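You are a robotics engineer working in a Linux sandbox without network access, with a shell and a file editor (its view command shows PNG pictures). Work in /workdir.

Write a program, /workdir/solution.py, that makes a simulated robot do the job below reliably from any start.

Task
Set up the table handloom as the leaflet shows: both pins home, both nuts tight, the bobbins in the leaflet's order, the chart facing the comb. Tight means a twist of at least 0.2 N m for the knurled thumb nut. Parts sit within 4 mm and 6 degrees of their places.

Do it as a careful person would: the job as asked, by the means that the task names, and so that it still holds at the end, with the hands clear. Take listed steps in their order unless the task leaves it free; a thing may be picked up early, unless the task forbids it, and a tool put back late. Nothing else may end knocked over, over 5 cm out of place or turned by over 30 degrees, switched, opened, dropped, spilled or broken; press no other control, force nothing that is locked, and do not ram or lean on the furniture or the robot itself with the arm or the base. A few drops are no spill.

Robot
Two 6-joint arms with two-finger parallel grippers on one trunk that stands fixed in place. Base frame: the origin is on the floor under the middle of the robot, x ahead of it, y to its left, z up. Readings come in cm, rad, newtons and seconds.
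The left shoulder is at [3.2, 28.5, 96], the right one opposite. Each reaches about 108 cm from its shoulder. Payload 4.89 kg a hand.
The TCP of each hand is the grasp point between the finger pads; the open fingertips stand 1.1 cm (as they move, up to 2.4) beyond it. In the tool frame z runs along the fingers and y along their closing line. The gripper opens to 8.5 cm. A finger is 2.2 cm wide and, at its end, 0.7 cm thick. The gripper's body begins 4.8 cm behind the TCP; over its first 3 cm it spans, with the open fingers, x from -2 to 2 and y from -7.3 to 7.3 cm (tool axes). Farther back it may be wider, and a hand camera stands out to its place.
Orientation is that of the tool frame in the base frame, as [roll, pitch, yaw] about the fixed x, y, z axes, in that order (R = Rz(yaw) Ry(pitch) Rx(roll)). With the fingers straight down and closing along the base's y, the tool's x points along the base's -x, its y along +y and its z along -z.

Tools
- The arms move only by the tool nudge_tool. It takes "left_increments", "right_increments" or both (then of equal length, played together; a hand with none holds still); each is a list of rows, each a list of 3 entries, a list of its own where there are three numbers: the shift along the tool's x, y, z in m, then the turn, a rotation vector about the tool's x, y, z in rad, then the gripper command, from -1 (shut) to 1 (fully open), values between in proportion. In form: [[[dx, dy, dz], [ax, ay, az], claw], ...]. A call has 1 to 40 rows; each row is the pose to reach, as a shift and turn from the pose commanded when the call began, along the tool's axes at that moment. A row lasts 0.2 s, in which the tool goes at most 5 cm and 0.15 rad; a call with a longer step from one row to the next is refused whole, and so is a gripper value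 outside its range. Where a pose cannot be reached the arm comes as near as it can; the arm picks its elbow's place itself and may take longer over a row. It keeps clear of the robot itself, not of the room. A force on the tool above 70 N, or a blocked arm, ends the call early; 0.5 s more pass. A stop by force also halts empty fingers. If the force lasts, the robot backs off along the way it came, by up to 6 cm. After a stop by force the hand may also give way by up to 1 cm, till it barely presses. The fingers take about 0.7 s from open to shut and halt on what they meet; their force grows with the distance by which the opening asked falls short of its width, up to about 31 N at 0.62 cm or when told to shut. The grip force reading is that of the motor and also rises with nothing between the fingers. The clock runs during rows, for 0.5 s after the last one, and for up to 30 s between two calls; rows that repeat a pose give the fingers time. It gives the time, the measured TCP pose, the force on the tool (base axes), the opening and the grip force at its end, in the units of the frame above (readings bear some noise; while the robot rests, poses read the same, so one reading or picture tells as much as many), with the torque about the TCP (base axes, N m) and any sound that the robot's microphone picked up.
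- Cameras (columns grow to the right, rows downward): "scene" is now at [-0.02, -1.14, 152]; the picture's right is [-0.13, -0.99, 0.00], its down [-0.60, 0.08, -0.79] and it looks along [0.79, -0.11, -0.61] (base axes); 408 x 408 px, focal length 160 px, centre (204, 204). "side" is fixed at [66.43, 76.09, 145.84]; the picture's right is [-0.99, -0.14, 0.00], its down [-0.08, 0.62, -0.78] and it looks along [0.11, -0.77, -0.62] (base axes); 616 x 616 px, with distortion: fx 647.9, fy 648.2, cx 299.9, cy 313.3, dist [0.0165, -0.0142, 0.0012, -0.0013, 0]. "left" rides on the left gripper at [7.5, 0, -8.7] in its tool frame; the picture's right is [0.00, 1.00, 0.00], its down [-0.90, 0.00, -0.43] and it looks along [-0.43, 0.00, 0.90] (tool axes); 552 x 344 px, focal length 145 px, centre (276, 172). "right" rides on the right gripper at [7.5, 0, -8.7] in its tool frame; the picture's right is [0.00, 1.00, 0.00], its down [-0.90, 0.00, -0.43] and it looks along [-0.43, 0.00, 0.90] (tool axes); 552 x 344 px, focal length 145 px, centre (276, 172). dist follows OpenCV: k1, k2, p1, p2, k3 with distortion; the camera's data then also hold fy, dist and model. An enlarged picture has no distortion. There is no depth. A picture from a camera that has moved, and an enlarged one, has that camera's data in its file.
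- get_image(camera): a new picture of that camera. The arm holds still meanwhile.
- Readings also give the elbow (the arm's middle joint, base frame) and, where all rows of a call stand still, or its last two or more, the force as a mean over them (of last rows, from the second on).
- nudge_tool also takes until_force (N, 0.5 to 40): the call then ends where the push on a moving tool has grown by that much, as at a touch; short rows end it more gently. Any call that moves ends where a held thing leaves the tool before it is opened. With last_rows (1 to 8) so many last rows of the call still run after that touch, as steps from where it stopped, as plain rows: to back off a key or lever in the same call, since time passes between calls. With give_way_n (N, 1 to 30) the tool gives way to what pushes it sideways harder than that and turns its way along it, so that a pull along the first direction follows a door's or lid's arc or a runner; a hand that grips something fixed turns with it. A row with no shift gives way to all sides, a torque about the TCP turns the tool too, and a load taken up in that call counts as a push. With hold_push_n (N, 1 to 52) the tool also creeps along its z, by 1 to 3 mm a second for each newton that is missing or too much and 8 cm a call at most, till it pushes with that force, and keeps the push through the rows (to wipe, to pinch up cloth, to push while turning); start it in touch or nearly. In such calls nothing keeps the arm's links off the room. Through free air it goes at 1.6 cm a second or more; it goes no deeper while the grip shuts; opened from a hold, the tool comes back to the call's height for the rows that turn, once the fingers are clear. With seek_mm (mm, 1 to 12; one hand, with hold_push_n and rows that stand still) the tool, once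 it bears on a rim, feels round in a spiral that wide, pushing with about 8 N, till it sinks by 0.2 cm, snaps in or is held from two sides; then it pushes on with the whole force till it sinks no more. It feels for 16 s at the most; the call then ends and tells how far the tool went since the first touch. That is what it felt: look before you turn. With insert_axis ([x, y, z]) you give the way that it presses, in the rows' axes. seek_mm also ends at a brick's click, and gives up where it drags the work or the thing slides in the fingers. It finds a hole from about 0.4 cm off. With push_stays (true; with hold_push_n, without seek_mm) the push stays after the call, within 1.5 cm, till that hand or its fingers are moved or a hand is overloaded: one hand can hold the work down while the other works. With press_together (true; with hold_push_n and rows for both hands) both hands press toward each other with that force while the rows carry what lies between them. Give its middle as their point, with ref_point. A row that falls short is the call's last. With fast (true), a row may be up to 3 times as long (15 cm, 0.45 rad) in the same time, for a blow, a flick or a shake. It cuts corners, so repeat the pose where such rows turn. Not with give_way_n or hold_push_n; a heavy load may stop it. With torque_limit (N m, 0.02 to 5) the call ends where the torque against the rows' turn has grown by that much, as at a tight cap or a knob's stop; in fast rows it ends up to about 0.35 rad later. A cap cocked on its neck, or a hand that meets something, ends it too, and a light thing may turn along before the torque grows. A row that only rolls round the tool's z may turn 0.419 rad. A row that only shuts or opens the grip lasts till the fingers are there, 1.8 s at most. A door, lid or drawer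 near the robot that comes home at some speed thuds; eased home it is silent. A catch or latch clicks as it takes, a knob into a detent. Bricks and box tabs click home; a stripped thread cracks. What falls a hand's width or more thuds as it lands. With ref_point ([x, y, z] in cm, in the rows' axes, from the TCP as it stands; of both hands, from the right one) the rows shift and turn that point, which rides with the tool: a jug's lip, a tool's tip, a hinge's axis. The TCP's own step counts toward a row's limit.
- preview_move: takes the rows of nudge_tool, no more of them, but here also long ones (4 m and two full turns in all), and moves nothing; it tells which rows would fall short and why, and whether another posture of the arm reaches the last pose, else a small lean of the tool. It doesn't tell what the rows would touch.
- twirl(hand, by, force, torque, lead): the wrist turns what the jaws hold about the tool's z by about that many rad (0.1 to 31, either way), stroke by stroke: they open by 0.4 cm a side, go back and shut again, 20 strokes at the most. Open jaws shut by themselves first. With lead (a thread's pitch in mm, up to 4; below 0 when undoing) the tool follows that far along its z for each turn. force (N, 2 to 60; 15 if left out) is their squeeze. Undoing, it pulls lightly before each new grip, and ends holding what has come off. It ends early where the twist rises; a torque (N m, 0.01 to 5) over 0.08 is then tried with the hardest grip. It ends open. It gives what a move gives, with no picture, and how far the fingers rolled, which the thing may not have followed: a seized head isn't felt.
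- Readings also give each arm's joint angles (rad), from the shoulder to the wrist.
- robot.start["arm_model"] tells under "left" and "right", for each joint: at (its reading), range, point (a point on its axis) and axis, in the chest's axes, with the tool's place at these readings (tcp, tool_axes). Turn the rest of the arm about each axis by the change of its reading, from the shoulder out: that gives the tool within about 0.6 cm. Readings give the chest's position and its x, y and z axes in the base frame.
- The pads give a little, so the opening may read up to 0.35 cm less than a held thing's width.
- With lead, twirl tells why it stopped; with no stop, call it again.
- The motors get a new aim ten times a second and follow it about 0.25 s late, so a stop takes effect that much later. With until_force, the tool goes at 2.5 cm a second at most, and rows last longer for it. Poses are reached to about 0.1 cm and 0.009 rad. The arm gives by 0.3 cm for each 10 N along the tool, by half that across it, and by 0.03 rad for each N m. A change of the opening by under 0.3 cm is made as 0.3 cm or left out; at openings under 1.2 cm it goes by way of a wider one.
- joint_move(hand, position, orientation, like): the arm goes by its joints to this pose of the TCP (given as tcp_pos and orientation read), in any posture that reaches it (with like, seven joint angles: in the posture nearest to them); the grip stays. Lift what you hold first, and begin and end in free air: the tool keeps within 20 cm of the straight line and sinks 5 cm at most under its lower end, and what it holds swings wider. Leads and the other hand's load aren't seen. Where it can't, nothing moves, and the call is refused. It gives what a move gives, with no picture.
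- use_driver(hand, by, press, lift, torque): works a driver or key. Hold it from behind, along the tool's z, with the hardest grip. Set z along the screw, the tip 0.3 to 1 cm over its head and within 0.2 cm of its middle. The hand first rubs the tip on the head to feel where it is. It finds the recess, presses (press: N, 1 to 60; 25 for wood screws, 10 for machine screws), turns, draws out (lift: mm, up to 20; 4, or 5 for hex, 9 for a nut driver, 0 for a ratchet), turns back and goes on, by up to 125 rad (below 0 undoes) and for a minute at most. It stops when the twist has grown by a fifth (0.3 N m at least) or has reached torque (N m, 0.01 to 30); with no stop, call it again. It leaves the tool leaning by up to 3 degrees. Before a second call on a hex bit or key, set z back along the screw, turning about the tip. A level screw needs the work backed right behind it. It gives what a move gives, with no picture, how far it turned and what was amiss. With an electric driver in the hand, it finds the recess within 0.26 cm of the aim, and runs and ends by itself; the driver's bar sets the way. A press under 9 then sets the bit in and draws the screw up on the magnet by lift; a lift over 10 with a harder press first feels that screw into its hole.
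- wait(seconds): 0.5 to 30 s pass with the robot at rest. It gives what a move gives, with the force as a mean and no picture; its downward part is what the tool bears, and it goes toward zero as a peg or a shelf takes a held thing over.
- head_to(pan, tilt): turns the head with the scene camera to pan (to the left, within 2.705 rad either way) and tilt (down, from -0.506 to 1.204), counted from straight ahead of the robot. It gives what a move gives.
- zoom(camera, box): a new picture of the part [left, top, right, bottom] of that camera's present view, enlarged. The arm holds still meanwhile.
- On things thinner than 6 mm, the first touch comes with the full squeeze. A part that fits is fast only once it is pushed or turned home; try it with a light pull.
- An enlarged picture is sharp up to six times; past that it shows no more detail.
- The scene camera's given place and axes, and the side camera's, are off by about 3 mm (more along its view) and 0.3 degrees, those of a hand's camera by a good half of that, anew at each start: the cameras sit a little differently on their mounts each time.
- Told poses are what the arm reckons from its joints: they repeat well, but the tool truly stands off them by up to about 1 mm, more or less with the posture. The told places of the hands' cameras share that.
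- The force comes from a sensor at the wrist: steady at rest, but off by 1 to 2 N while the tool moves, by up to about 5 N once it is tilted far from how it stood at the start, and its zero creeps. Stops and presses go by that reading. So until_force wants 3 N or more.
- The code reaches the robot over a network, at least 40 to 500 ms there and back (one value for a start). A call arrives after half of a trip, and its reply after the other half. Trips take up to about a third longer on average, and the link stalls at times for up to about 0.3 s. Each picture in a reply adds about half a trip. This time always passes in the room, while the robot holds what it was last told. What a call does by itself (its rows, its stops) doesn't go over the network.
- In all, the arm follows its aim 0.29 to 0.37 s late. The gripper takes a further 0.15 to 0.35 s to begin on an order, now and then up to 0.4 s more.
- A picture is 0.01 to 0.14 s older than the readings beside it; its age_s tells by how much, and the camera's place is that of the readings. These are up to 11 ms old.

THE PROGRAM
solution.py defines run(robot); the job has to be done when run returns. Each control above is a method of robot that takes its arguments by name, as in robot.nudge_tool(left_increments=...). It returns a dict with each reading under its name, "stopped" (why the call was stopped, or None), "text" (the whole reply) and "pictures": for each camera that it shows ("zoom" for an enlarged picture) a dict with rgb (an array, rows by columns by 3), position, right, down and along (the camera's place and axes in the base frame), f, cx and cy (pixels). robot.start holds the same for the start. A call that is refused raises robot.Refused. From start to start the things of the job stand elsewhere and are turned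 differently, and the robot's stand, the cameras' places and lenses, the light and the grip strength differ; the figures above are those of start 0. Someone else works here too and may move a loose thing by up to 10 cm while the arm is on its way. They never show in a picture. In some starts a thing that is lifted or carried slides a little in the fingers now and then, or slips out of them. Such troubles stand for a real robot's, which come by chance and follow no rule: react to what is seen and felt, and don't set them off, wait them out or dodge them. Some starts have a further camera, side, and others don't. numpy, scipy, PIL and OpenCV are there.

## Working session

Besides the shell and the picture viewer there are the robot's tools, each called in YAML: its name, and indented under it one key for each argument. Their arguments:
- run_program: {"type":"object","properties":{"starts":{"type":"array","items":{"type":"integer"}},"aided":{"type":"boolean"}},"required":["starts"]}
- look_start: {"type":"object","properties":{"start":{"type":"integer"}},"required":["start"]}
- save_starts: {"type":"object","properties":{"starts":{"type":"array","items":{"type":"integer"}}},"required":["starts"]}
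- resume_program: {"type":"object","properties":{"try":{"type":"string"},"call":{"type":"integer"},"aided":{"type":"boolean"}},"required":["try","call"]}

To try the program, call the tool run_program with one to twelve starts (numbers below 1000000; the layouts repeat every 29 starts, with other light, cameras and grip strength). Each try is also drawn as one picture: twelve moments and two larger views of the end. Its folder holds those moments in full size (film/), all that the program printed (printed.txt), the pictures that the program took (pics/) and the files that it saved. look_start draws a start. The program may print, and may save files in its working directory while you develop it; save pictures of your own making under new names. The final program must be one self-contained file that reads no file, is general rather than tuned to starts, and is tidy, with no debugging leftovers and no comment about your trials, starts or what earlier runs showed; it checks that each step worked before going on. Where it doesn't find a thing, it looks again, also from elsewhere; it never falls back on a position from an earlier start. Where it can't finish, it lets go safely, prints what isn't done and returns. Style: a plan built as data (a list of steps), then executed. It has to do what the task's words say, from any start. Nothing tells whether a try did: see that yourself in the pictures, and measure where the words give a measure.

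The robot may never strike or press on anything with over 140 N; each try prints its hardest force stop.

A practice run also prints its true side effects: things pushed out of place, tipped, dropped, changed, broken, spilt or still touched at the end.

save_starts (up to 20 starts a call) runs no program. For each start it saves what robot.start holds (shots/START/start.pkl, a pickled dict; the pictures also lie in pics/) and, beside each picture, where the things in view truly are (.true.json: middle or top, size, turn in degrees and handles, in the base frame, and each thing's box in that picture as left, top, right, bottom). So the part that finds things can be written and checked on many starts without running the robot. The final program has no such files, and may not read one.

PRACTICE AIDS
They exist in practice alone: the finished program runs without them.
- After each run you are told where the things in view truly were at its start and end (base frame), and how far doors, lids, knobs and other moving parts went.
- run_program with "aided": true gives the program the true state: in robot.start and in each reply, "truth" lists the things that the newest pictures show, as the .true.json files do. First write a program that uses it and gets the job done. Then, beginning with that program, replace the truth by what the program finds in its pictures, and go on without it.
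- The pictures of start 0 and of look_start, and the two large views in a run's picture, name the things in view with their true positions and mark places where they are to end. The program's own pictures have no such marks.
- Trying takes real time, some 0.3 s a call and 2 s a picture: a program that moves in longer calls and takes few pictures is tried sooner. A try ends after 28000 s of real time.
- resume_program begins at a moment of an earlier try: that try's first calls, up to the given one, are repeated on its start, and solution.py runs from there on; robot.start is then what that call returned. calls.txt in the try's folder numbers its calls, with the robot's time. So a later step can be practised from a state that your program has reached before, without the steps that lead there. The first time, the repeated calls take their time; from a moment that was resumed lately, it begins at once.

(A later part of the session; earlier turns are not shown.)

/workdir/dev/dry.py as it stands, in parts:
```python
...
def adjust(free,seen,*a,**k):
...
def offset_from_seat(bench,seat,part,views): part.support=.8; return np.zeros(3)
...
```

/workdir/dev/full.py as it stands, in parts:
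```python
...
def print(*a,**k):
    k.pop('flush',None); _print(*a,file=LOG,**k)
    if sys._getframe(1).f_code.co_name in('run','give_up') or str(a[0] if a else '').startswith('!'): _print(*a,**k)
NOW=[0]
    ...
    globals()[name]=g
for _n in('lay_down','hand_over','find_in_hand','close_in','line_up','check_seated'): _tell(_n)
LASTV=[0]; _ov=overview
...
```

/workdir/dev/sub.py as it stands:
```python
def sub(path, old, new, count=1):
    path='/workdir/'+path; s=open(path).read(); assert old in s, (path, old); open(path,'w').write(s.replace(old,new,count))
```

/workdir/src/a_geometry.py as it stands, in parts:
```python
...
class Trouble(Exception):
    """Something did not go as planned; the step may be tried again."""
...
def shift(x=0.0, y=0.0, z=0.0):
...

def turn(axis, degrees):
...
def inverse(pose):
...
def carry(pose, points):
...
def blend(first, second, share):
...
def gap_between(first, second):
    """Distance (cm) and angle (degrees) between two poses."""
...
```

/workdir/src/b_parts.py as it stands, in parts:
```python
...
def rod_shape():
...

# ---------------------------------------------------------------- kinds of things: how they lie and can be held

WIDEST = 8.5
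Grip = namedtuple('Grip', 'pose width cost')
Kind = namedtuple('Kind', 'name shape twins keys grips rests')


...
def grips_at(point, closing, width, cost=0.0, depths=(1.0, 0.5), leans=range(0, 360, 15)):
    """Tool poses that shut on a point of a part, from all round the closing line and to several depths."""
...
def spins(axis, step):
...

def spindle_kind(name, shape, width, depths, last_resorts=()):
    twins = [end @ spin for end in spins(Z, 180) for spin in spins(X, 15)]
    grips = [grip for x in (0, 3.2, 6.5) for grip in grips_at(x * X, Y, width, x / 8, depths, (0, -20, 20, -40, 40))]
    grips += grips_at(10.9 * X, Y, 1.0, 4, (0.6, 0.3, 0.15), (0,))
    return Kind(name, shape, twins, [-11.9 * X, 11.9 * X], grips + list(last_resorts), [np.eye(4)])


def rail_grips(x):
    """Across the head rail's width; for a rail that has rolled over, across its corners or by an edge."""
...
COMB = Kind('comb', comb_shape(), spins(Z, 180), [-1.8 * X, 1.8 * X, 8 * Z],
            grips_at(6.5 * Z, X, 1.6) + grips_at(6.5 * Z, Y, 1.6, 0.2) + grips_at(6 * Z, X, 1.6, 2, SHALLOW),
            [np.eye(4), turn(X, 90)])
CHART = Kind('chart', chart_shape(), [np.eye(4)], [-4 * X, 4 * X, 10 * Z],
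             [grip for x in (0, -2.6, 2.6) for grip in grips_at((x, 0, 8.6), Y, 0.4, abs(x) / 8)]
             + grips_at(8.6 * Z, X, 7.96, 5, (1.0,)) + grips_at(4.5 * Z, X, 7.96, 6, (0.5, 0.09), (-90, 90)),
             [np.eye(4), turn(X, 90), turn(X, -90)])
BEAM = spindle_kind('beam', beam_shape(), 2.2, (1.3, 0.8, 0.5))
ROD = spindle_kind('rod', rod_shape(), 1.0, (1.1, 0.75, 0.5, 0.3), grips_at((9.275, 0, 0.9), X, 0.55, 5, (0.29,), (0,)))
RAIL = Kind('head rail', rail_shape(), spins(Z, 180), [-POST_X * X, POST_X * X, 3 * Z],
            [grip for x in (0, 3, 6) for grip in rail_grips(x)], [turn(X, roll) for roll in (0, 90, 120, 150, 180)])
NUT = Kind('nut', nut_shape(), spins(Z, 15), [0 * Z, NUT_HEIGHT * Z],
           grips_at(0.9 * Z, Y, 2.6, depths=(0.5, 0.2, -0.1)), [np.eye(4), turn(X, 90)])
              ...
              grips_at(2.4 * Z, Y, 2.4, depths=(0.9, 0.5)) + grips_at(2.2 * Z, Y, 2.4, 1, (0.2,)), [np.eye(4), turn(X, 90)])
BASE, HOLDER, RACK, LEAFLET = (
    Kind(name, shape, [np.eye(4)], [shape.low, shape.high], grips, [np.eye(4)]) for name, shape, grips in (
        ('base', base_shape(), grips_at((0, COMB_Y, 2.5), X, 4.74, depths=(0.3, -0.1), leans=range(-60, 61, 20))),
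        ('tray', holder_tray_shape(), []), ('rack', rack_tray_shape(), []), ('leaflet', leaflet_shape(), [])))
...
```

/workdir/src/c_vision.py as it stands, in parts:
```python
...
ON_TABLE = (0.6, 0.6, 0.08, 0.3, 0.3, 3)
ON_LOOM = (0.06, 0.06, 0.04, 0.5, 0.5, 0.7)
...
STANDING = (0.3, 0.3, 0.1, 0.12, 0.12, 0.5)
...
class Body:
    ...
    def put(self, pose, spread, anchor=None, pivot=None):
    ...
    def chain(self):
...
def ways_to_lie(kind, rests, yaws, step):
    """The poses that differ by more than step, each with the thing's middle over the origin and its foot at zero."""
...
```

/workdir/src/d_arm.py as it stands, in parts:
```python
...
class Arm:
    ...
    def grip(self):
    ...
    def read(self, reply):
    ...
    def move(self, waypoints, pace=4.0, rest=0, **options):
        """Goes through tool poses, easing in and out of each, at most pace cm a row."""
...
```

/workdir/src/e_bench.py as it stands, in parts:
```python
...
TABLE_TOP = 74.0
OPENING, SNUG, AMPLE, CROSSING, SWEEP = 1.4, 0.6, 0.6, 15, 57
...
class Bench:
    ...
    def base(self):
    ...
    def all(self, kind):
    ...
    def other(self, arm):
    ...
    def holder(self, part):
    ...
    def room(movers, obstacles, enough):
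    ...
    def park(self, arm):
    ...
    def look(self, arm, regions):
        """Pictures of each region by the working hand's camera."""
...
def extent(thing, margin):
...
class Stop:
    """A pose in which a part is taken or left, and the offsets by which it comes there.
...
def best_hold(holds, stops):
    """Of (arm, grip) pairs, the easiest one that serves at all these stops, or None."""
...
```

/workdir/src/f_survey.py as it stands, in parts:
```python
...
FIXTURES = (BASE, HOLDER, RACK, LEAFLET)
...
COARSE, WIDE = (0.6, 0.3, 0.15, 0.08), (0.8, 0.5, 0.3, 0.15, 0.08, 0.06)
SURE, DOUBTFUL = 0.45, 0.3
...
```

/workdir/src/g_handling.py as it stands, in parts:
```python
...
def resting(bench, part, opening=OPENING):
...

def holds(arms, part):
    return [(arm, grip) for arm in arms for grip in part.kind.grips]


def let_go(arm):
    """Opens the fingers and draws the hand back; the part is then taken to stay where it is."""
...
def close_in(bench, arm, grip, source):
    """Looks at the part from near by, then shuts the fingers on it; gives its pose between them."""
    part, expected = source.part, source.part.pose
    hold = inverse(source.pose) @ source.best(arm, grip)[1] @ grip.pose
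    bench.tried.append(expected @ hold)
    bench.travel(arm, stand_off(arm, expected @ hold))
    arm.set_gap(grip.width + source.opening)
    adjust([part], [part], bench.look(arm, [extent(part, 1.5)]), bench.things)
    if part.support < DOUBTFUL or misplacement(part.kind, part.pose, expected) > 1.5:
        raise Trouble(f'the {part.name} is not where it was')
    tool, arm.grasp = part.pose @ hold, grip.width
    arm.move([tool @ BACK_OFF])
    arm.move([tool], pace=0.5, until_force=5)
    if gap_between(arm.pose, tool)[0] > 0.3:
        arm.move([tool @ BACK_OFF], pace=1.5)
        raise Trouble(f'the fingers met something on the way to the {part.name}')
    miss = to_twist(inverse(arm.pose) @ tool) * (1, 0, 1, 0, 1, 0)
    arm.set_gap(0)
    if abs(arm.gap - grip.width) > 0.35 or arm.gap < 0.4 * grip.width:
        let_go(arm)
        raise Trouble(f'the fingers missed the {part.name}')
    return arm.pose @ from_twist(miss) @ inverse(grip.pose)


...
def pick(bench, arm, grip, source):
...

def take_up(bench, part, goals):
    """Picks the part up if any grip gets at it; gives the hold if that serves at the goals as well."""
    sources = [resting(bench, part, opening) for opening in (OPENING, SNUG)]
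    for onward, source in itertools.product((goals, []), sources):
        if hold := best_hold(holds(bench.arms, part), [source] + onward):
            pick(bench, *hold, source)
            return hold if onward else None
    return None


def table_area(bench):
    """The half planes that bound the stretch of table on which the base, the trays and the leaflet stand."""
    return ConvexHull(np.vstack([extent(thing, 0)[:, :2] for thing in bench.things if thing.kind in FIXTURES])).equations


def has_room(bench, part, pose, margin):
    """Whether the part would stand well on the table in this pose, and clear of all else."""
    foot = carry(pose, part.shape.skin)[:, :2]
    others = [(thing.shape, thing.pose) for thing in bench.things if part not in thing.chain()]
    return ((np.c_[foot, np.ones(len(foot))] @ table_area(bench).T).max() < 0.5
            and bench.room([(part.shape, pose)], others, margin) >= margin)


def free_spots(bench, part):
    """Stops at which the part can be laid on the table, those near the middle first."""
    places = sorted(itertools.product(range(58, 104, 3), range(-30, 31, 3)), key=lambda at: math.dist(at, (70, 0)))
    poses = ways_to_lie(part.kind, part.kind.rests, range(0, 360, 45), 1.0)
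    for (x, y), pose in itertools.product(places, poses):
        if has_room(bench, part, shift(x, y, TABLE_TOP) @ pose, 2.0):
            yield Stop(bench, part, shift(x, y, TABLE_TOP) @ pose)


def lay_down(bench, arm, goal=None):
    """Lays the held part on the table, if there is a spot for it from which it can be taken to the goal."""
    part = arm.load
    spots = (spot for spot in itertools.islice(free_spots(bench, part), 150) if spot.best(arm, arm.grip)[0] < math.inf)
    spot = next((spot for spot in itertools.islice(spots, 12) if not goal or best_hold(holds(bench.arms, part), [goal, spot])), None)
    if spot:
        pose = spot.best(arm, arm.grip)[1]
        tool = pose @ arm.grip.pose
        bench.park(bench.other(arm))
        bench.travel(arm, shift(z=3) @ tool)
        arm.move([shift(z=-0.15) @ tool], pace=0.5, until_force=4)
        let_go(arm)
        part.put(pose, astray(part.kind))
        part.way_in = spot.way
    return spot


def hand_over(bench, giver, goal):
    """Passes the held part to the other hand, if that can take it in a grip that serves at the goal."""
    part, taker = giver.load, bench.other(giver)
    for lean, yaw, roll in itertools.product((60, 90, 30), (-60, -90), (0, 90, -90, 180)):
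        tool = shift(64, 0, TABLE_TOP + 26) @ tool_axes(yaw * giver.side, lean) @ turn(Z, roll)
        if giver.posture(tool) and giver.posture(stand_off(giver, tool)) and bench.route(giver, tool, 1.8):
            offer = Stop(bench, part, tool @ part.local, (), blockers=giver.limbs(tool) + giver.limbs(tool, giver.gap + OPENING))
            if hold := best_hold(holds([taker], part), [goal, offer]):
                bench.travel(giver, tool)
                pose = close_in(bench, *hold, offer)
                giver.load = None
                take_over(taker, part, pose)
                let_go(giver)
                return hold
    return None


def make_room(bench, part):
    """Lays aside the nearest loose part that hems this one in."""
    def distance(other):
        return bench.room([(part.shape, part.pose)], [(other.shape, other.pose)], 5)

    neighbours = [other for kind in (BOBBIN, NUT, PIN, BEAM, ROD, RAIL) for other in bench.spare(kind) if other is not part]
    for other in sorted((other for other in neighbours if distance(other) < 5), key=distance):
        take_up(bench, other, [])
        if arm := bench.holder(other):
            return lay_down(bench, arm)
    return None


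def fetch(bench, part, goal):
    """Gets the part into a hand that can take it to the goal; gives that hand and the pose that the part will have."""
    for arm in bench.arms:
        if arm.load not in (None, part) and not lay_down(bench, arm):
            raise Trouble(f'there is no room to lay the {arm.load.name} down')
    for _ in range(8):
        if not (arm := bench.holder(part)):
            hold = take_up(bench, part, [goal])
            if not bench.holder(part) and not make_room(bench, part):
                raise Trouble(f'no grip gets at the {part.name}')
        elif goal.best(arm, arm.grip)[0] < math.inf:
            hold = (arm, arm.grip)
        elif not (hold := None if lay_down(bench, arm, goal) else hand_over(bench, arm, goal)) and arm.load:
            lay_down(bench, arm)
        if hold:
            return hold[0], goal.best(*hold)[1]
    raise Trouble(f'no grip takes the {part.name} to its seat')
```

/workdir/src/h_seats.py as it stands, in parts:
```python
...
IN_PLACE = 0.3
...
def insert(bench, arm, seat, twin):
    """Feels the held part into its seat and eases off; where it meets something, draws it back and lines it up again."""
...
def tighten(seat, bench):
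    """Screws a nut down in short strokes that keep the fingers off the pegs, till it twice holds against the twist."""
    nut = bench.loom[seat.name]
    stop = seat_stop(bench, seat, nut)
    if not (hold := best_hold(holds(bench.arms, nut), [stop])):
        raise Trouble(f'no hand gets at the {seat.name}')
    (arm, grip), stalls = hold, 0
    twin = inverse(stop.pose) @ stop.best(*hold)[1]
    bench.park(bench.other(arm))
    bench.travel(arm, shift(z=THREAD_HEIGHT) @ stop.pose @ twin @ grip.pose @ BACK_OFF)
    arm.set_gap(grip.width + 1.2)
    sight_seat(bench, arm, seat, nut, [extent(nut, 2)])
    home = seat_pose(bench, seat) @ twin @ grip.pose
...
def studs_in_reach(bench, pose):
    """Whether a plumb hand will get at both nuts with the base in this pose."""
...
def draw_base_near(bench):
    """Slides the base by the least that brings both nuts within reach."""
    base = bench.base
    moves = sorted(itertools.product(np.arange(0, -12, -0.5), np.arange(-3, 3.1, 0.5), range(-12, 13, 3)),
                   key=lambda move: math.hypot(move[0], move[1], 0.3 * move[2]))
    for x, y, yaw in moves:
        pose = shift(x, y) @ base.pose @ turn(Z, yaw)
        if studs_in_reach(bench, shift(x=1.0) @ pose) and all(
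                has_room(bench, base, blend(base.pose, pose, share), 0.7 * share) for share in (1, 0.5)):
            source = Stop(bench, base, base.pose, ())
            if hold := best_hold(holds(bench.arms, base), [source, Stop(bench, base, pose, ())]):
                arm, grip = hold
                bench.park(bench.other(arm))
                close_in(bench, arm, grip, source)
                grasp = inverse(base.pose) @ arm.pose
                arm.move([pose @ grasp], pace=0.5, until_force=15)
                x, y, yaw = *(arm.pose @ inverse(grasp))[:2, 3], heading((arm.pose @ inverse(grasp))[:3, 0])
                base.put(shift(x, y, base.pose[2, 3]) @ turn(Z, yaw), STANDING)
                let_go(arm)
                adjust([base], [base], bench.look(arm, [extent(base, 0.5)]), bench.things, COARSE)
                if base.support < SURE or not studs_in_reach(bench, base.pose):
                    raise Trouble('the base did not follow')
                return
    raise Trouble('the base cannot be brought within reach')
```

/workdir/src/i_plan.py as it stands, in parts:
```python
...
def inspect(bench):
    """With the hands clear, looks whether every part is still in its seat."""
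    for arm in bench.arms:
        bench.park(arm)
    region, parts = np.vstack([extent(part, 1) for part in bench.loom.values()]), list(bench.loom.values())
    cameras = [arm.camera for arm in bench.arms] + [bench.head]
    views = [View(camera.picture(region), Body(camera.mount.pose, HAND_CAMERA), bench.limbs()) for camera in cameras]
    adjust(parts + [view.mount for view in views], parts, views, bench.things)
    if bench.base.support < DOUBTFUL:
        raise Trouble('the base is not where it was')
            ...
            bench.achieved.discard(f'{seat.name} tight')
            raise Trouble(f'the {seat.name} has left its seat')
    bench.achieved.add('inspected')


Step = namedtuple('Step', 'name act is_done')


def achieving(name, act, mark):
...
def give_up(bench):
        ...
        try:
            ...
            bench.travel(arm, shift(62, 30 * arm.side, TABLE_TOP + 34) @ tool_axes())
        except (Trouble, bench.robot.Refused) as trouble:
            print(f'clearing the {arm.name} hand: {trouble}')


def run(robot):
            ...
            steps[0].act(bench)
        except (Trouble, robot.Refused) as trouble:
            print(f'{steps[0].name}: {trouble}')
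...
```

```bash
cd /workdir; python3 - <<'E'
import sys; sys.path.insert(0,'dev')
from sub import sub
B='src/b_parts.py'
sub(B,"""WIDEST = 8.5
Grip = namedtuple('Grip', 'pose width cost')
Kind = namedtuple('Kind', 'name shape twins keys grips rests')
""","""# Twins are the turns that leave a thing as it was; tugs are grips that will do to slide it, but not to lift it.

WIDEST = 8.5
Grip = namedtuple('Grip', 'pose width cost press', defaults=[0.0])
Kind = namedtuple('Kind', 'name shape twins keys grips rests tugs', defaults=[()])
""")
sub(B,"can be held\n\n#","can be held\n#")
sub(B,"width, depths, last_resorts=()):","width, depths, tugs=()):")
sub(B,"""    grips += grips_at(10.9 * X, Y, 1.0, 4, (0.6, 0.3, 0.15), (0,))
    return Kind(name, shape, twins, [-11.9 * X, 11.9 * X], grips + list(last_resorts), [np.eye(4)])""","""    return Kind(name, shape, twins, [-11.9 * X, 11.9 * X], grips, [np.eye(4)],
                [*grips_at(10.9 * X, Y, 1.0, 0, (0.6, 0.3, 0.15), (0,)), *tugs])""")
sub(B,"""ROD = spindle_kind('rod', rod_shape(), 1.0, (1.1, 0.75, 0.5, 0.3), grips_at((9.275, 0, 0.9), X, 0.55, 5, (0.29,), (0,)))""",
"""ROD = spindle_kind('rod', rod_shape(), 1.0, (1.1, 0.75, 0.5, 0.3),
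                   [grip._replace(press=0.25) for grip in grips_at((9.275, 0, 0.9), X, 0.55, 1, (0.28,), (0,))])""")
sub(B,"""[grip for x in (0, 3, 6) for grip in rail_grips(x)], [turn(X, roll) for roll in (0, 90, 120, 150, 180)])""",
"""[grip for x in (0, 3, 6) for grip in rail_grips(x)], [turn(X, roll) for roll in (0, 90, 120, 150, 180)],
            grips_at((1.5, 0, 2.6), Y, 0.6, leans=(0, -20, 20)))""")
sub(B,"""BASE, HOLDER, RACK, LEAFLET = (
    Kind(name, shape, [np.eye(4)], [shape.low, shape.high], grips, [np.eye(4)]) for name, shape, grips in (""","""BASE, HOLDER, RACK, LEAFLET = (
    Kind(name, shape, [np.eye(4)], [shape.low, shape.high], [], [np.eye(4)], tugs) for name, shape, tugs in (""")

G='src/g_handling.py'
s=open(G).read()
a=s.index("def take_up"); b=s.index("def lay_down")
s=s[:a]+'''def table_area(bench):
    """The half planes that bound the stretch of table on which the base, the trays and the leaflet stand."""
    return ConvexHull(np.vstack([extent(thing, 0)[:, :2] for thing in bench.things if thing.kind in FIXTURES])).equations


def room_for(bench, part, pose, enough):
    others = [(thing.shape, thing.pose) for thing in bench.things if part not in thing.chain()]
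    return bench.room([(part.shape, pose)], others, enough)


def has_room(bench, part, pose, margin):
    """Whether the part would stand well on the table in this pose, and clear of all else."""
    foot = carry(pose, part.shape.skin)[:, :2]
    return (np.c_[foot, np.ones(len(foot))] @ table_area(bench).T).max() < 0.5 and room_for(bench, part, pose, margin) >= margin


def free_spots(bench, part):
    """Stops at which the part can be laid on the table, those near the middle first."""
    places = sorted(itertools.product(range(58, 104, 3), range(-30, 31, 3)), key=lambda at: math.dist(at, (70, 0)))
    poses = ways_to_lie(part.kind, part.kind.rests, range(0, 360, 45), 1.0)
    for (x, y), pose in itertools.product(places, poses):
        if has_room(bench, part, shift(x, y, TABLE_TOP) @ pose, 2.0):
            yield Stop(bench, part, shift(x, y, TABLE_TOP) @ pose)


def take_up(bench, part, goal=None):
    """Picks the part up, if any grip gets at it: best so that it can go on to the goal, or else be stood on the table.

    Gives the hold if that serves at the goal."""
    sources = [resting(bench, part, opening) for opening in (OPENING, SNUG)]
    onwards = [[goal]] * bool(goal) + [list(itertools.islice(free_spots(bench, part), 1)), []]
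    for onward, source in itertools.product(onwards, sources):
        if hold := best_hold(holds(bench.arms, part.kind.grips), [source] + onward):
            pick(bench, *hold, source)
            return hold if goal in onward else None
    return None


def slide(bench, part, pose):
    """Draws a part along the table to a pose near by; tells whether a hand could get at it to do so."""
    source = Stop(bench, part, part.pose, ())
    if hold := best_hold(holds(bench.arms, part.kind.tugs), [source, Stop(bench, part, pose, ())]):
        arm = hold[0]
        bench.park(bench.other(arm))
        close_in(bench, *hold, source)
        arm.move([pose @ inverse(part.pose) @ arm.pose], pace=0.5, until_force=15)
        part.put(pose, STANDING if part.kind is BASE else ON_TABLE)
        let_go(arm)
        adjust([part], [part], bench.look(arm, [extent(part, 0.5)]), bench.things, COARSE)
        if part.support < SURE:
            raise Trouble(f'the {part.name} did not follow')
    return bool(hold)


def work_free(bench, part):
    """Slides a part away from what it lies against, to where the fingers get at it."""
    poses = [shift(*carry(spin, reach * X)) @ part.pose for reach in (2.5, 4) for spin in spins(Z, 30)]
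    least = room_for(bench, part, part.pose, 0) - 0.1
    for pose in sorted(poses if part.kind.tugs else [], key=lambda pose: -room_for(bench, part, shift(z=1) @ pose, 2)):
        if (all(room_for(bench, part, blend(part.pose, pose, share), 0) > least for share in (0.3, 0.6, 1))
                and best_hold(holds(bench.arms, part.kind.grips), [Stop(bench, part, pose)])):
            return slide(bench, part, pose)
    return False


'''+s[b:]
s=s.replace('''def holds(arms, part):
    return [(arm, grip) for arm in arms for grip in part.kind.grips]''','''def holds(arms, grips):
    return list(itertools.product(arms, grips))''')
s=s.replace("holds(bench.arms, part)","holds(bench.arms, part.kind.grips)").replace("holds([taker], part)","holds([taker], part.kind.grips)")
s=s.replace("take_up(bench, other, [])","take_up(bench, other)").replace("take_up(bench, part, [goal])","take_up(bench, part, goal)")
s=s.replace("if not bench.holder(part) and not make_room(bench, part):","if not (bench.holder(part) or work_free(bench, part) or make_room(bench, part)):")
s=s.replace("for _ in range(8):\n        if not (arm","for _ in range(12):\n        if not (arm")
s=s.replace("""    arm.move([tool], pace=0.5, until_force=5)
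    if gap_between(arm.pose, tool)[0] > 0.3:""","""    arm.move([tool @ shift(z=grip.press)], pace=0.5, until_force=5)
    if gap_between(arm.pose, tool)[0] > 0.3 + grip.press:""")
open(G,'w').write(s)
H='src/h_seats.py'
s=open(H).read()
s=s.replace("holds(bench.arms, part)","holds(bench.arms, part.kind.grips)").replace("holds(bench.arms, nut)","holds(bench.arms, NUT.grips)")
a=s.index("        if studs_in_reach(bench, shift(x=1.0) @ pose)")
s=s[:a]+'''        if (studs_in_reach(bench, shift(x=1.0) @ pose)
                and all(has_room(bench, base, blend(base.pose, pose, share), 0.7 * share) for share in (1, 0.5))
                and slide(bench, base, pose)):
            return
    raise Trouble('the base cannot be brought within reach')
'''
open(H,'w').write(s)
E
grep -n "holds(" src/*.py dev/d*.py | cut -c1-150; python3 dev/d3.py 019_start20 185; python3 dev/d4.py nut 1 3 | grep -v '^$' | cut -c1-150
```

```text
src/g_handling.py:9:def holds(arms, grips):
src/g_handling.py:90:        if hold := best_hold(holds(bench.arms, part.kind.grips), [source] + onward):
src/g_handling.py:99:    if hold := best_hold(holds(bench.arms, part.kind.tugs), [source, Stop(bench, part, pose, ())]):
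src/g_handling.py:118:                and best_hold(holds(bench.arms, part.kind.grips), [Stop(bench, part, pose)])):
src/g_handling.py:127:    spot = next((spot for spot in itertools.islice(spots, 12) if not goal or best_hold(holds(bench.arms, part.kind.grips), [goal
src/g_handling.py:147:            if hold := best_hold(holds([taker], part.kind.grips), [goal, offer]):
src/h_seats.py:118:        return bench.holder(part) or best_hold(holds(bench.arms, part.kind.grips), [seat_stop(bench, seat, part), resting(bench, pa
src/h_seats.py:148:    if not (hold := best_hold(holds(bench.arms, NUT.grips), [stop])):
  pick rod right w1.0 cost0.6 open1.4 [ 75.12 -49.46  76.86][ 180.     0.4 -178.2]

 ok put the back rod in place 14
== nut 7 [82.02 24.41 75.92][ 90.   0. -62.]
  pick nut left w2.6 cost0.0 open1.4 [80.8  23.77 77.71][ 180.   15. -152.]
  lay_down left False;  hand_over left True;
   ok 12
== nut 0 [80.18 21.25 75.92][ 90.   -0.  163.3]
  pick nut left w2.6 cost0.6 open1.4 [80.94 23.77 77.66][-180.   -45.  -106.7]
  lay_down left True;  pick nut left w2.6 cost0.3 open1.4 [70.    0.   77.06][180.   0.  45.]
   ok 5
== nut 14 [90.69 36.38 75.92][ 90.    0.  -13.8]
  pick nut left w2.6 cost0.3 open1.4 [89.93 35.64 78.  ][-165.    -0.  -103.8]
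  lay_down left False;  hand_over left False;  lay_down left True;  pick nut right w2.6 cost0.6 open1.4 [64.   -1.74 77.04][-180.  -45.   90.]
  lay_down right True;  pick nut left w2.6 cost0.3 open1.4 [64.    0.   77.06][180.   0. 180.]
   ok 17
```

```bash
cd /workdir; python3 - <<'E'
import sys; sys.path.insert(0,'dev')
from sub import sub
G='src/g_handling.py'
sub(G,'''def fetch(bench, part, goal):
    """Gets the part into a hand that can take it to the goal; gives that hand and the pose that the part will have."""
    for arm in bench.arms:
        if arm.load not in (None, part) and not lay_down(bench, arm):
            raise Trouble(f'there is no room to lay the {arm.load.name} down')
''','''def free_hands(bench, keep=None):
    for arm in bench.arms:
        if arm.load not in (None, keep) and not lay_down(bench, arm):
            raise Trouble(f'there is no room to lay the {arm.load.name} down')


def fetch(bench, part, goal):
    """Gets the part into a hand that can take it to the goal; gives that hand and the pose that the part will have."""
    free_hands(bench, part)
''')
H='src/h_seats.py'
sub(H,"""    nut = bench.loom[seat.name]
""","""    free_hands(bench)
    nut = bench.loom[seat.name]
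""")
sub(H,"""    base = bench.base
    moves""","""    free_hands(bench)
    base = bench.base
    moves""")
I='src/i_plan.py'
sub(I,"""            raise Trouble(f'the {seat.name} has left its seat')
""","""            raise Trouble(f'the {seat.name} has left its seat')
        if seat.kind in (COMB, CHART):
            if np.linalg.norm(offset_from_seat(bench, seat, part, views)) > IN_PLACE + 0.05:
                del bench.loom[seat.name]
                raise Trouble(f'the {seat.name} has tipped in its slot')
            part.put(part.pose, ON_LOOM, bench.base, np.zeros(3))
""")
sub(I,"except (Trouble, robot.Refused) as trouble:","except Exception as trouble:")
sub(I,"except (Trouble, bench.robot.Refused) as trouble:","except Exception as trouble:")
sub('dev/full.py',"for _n in('lay_down',","for _n in('slide','make_room','lay_down',")
sub('dev/full.py',"    if sys._getframe(1).f_code.co_name in('run','give_up') or","    if a and str(a[0]).startswith('not done'): a=(a[0],a[1][:40])\n    if sys._getframe(1).f_code.co_name in('run','give_up') or")
E
python3 dev/dry.py 16 ; python3 dev/build.py dev/debug.py dev/full.py
```

```text
== 16   draw_base_near [-1.65 -5.13  0.  ][0. 0. 9.] False;  lay_down left True; robot 1055.2 cpu 27
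```

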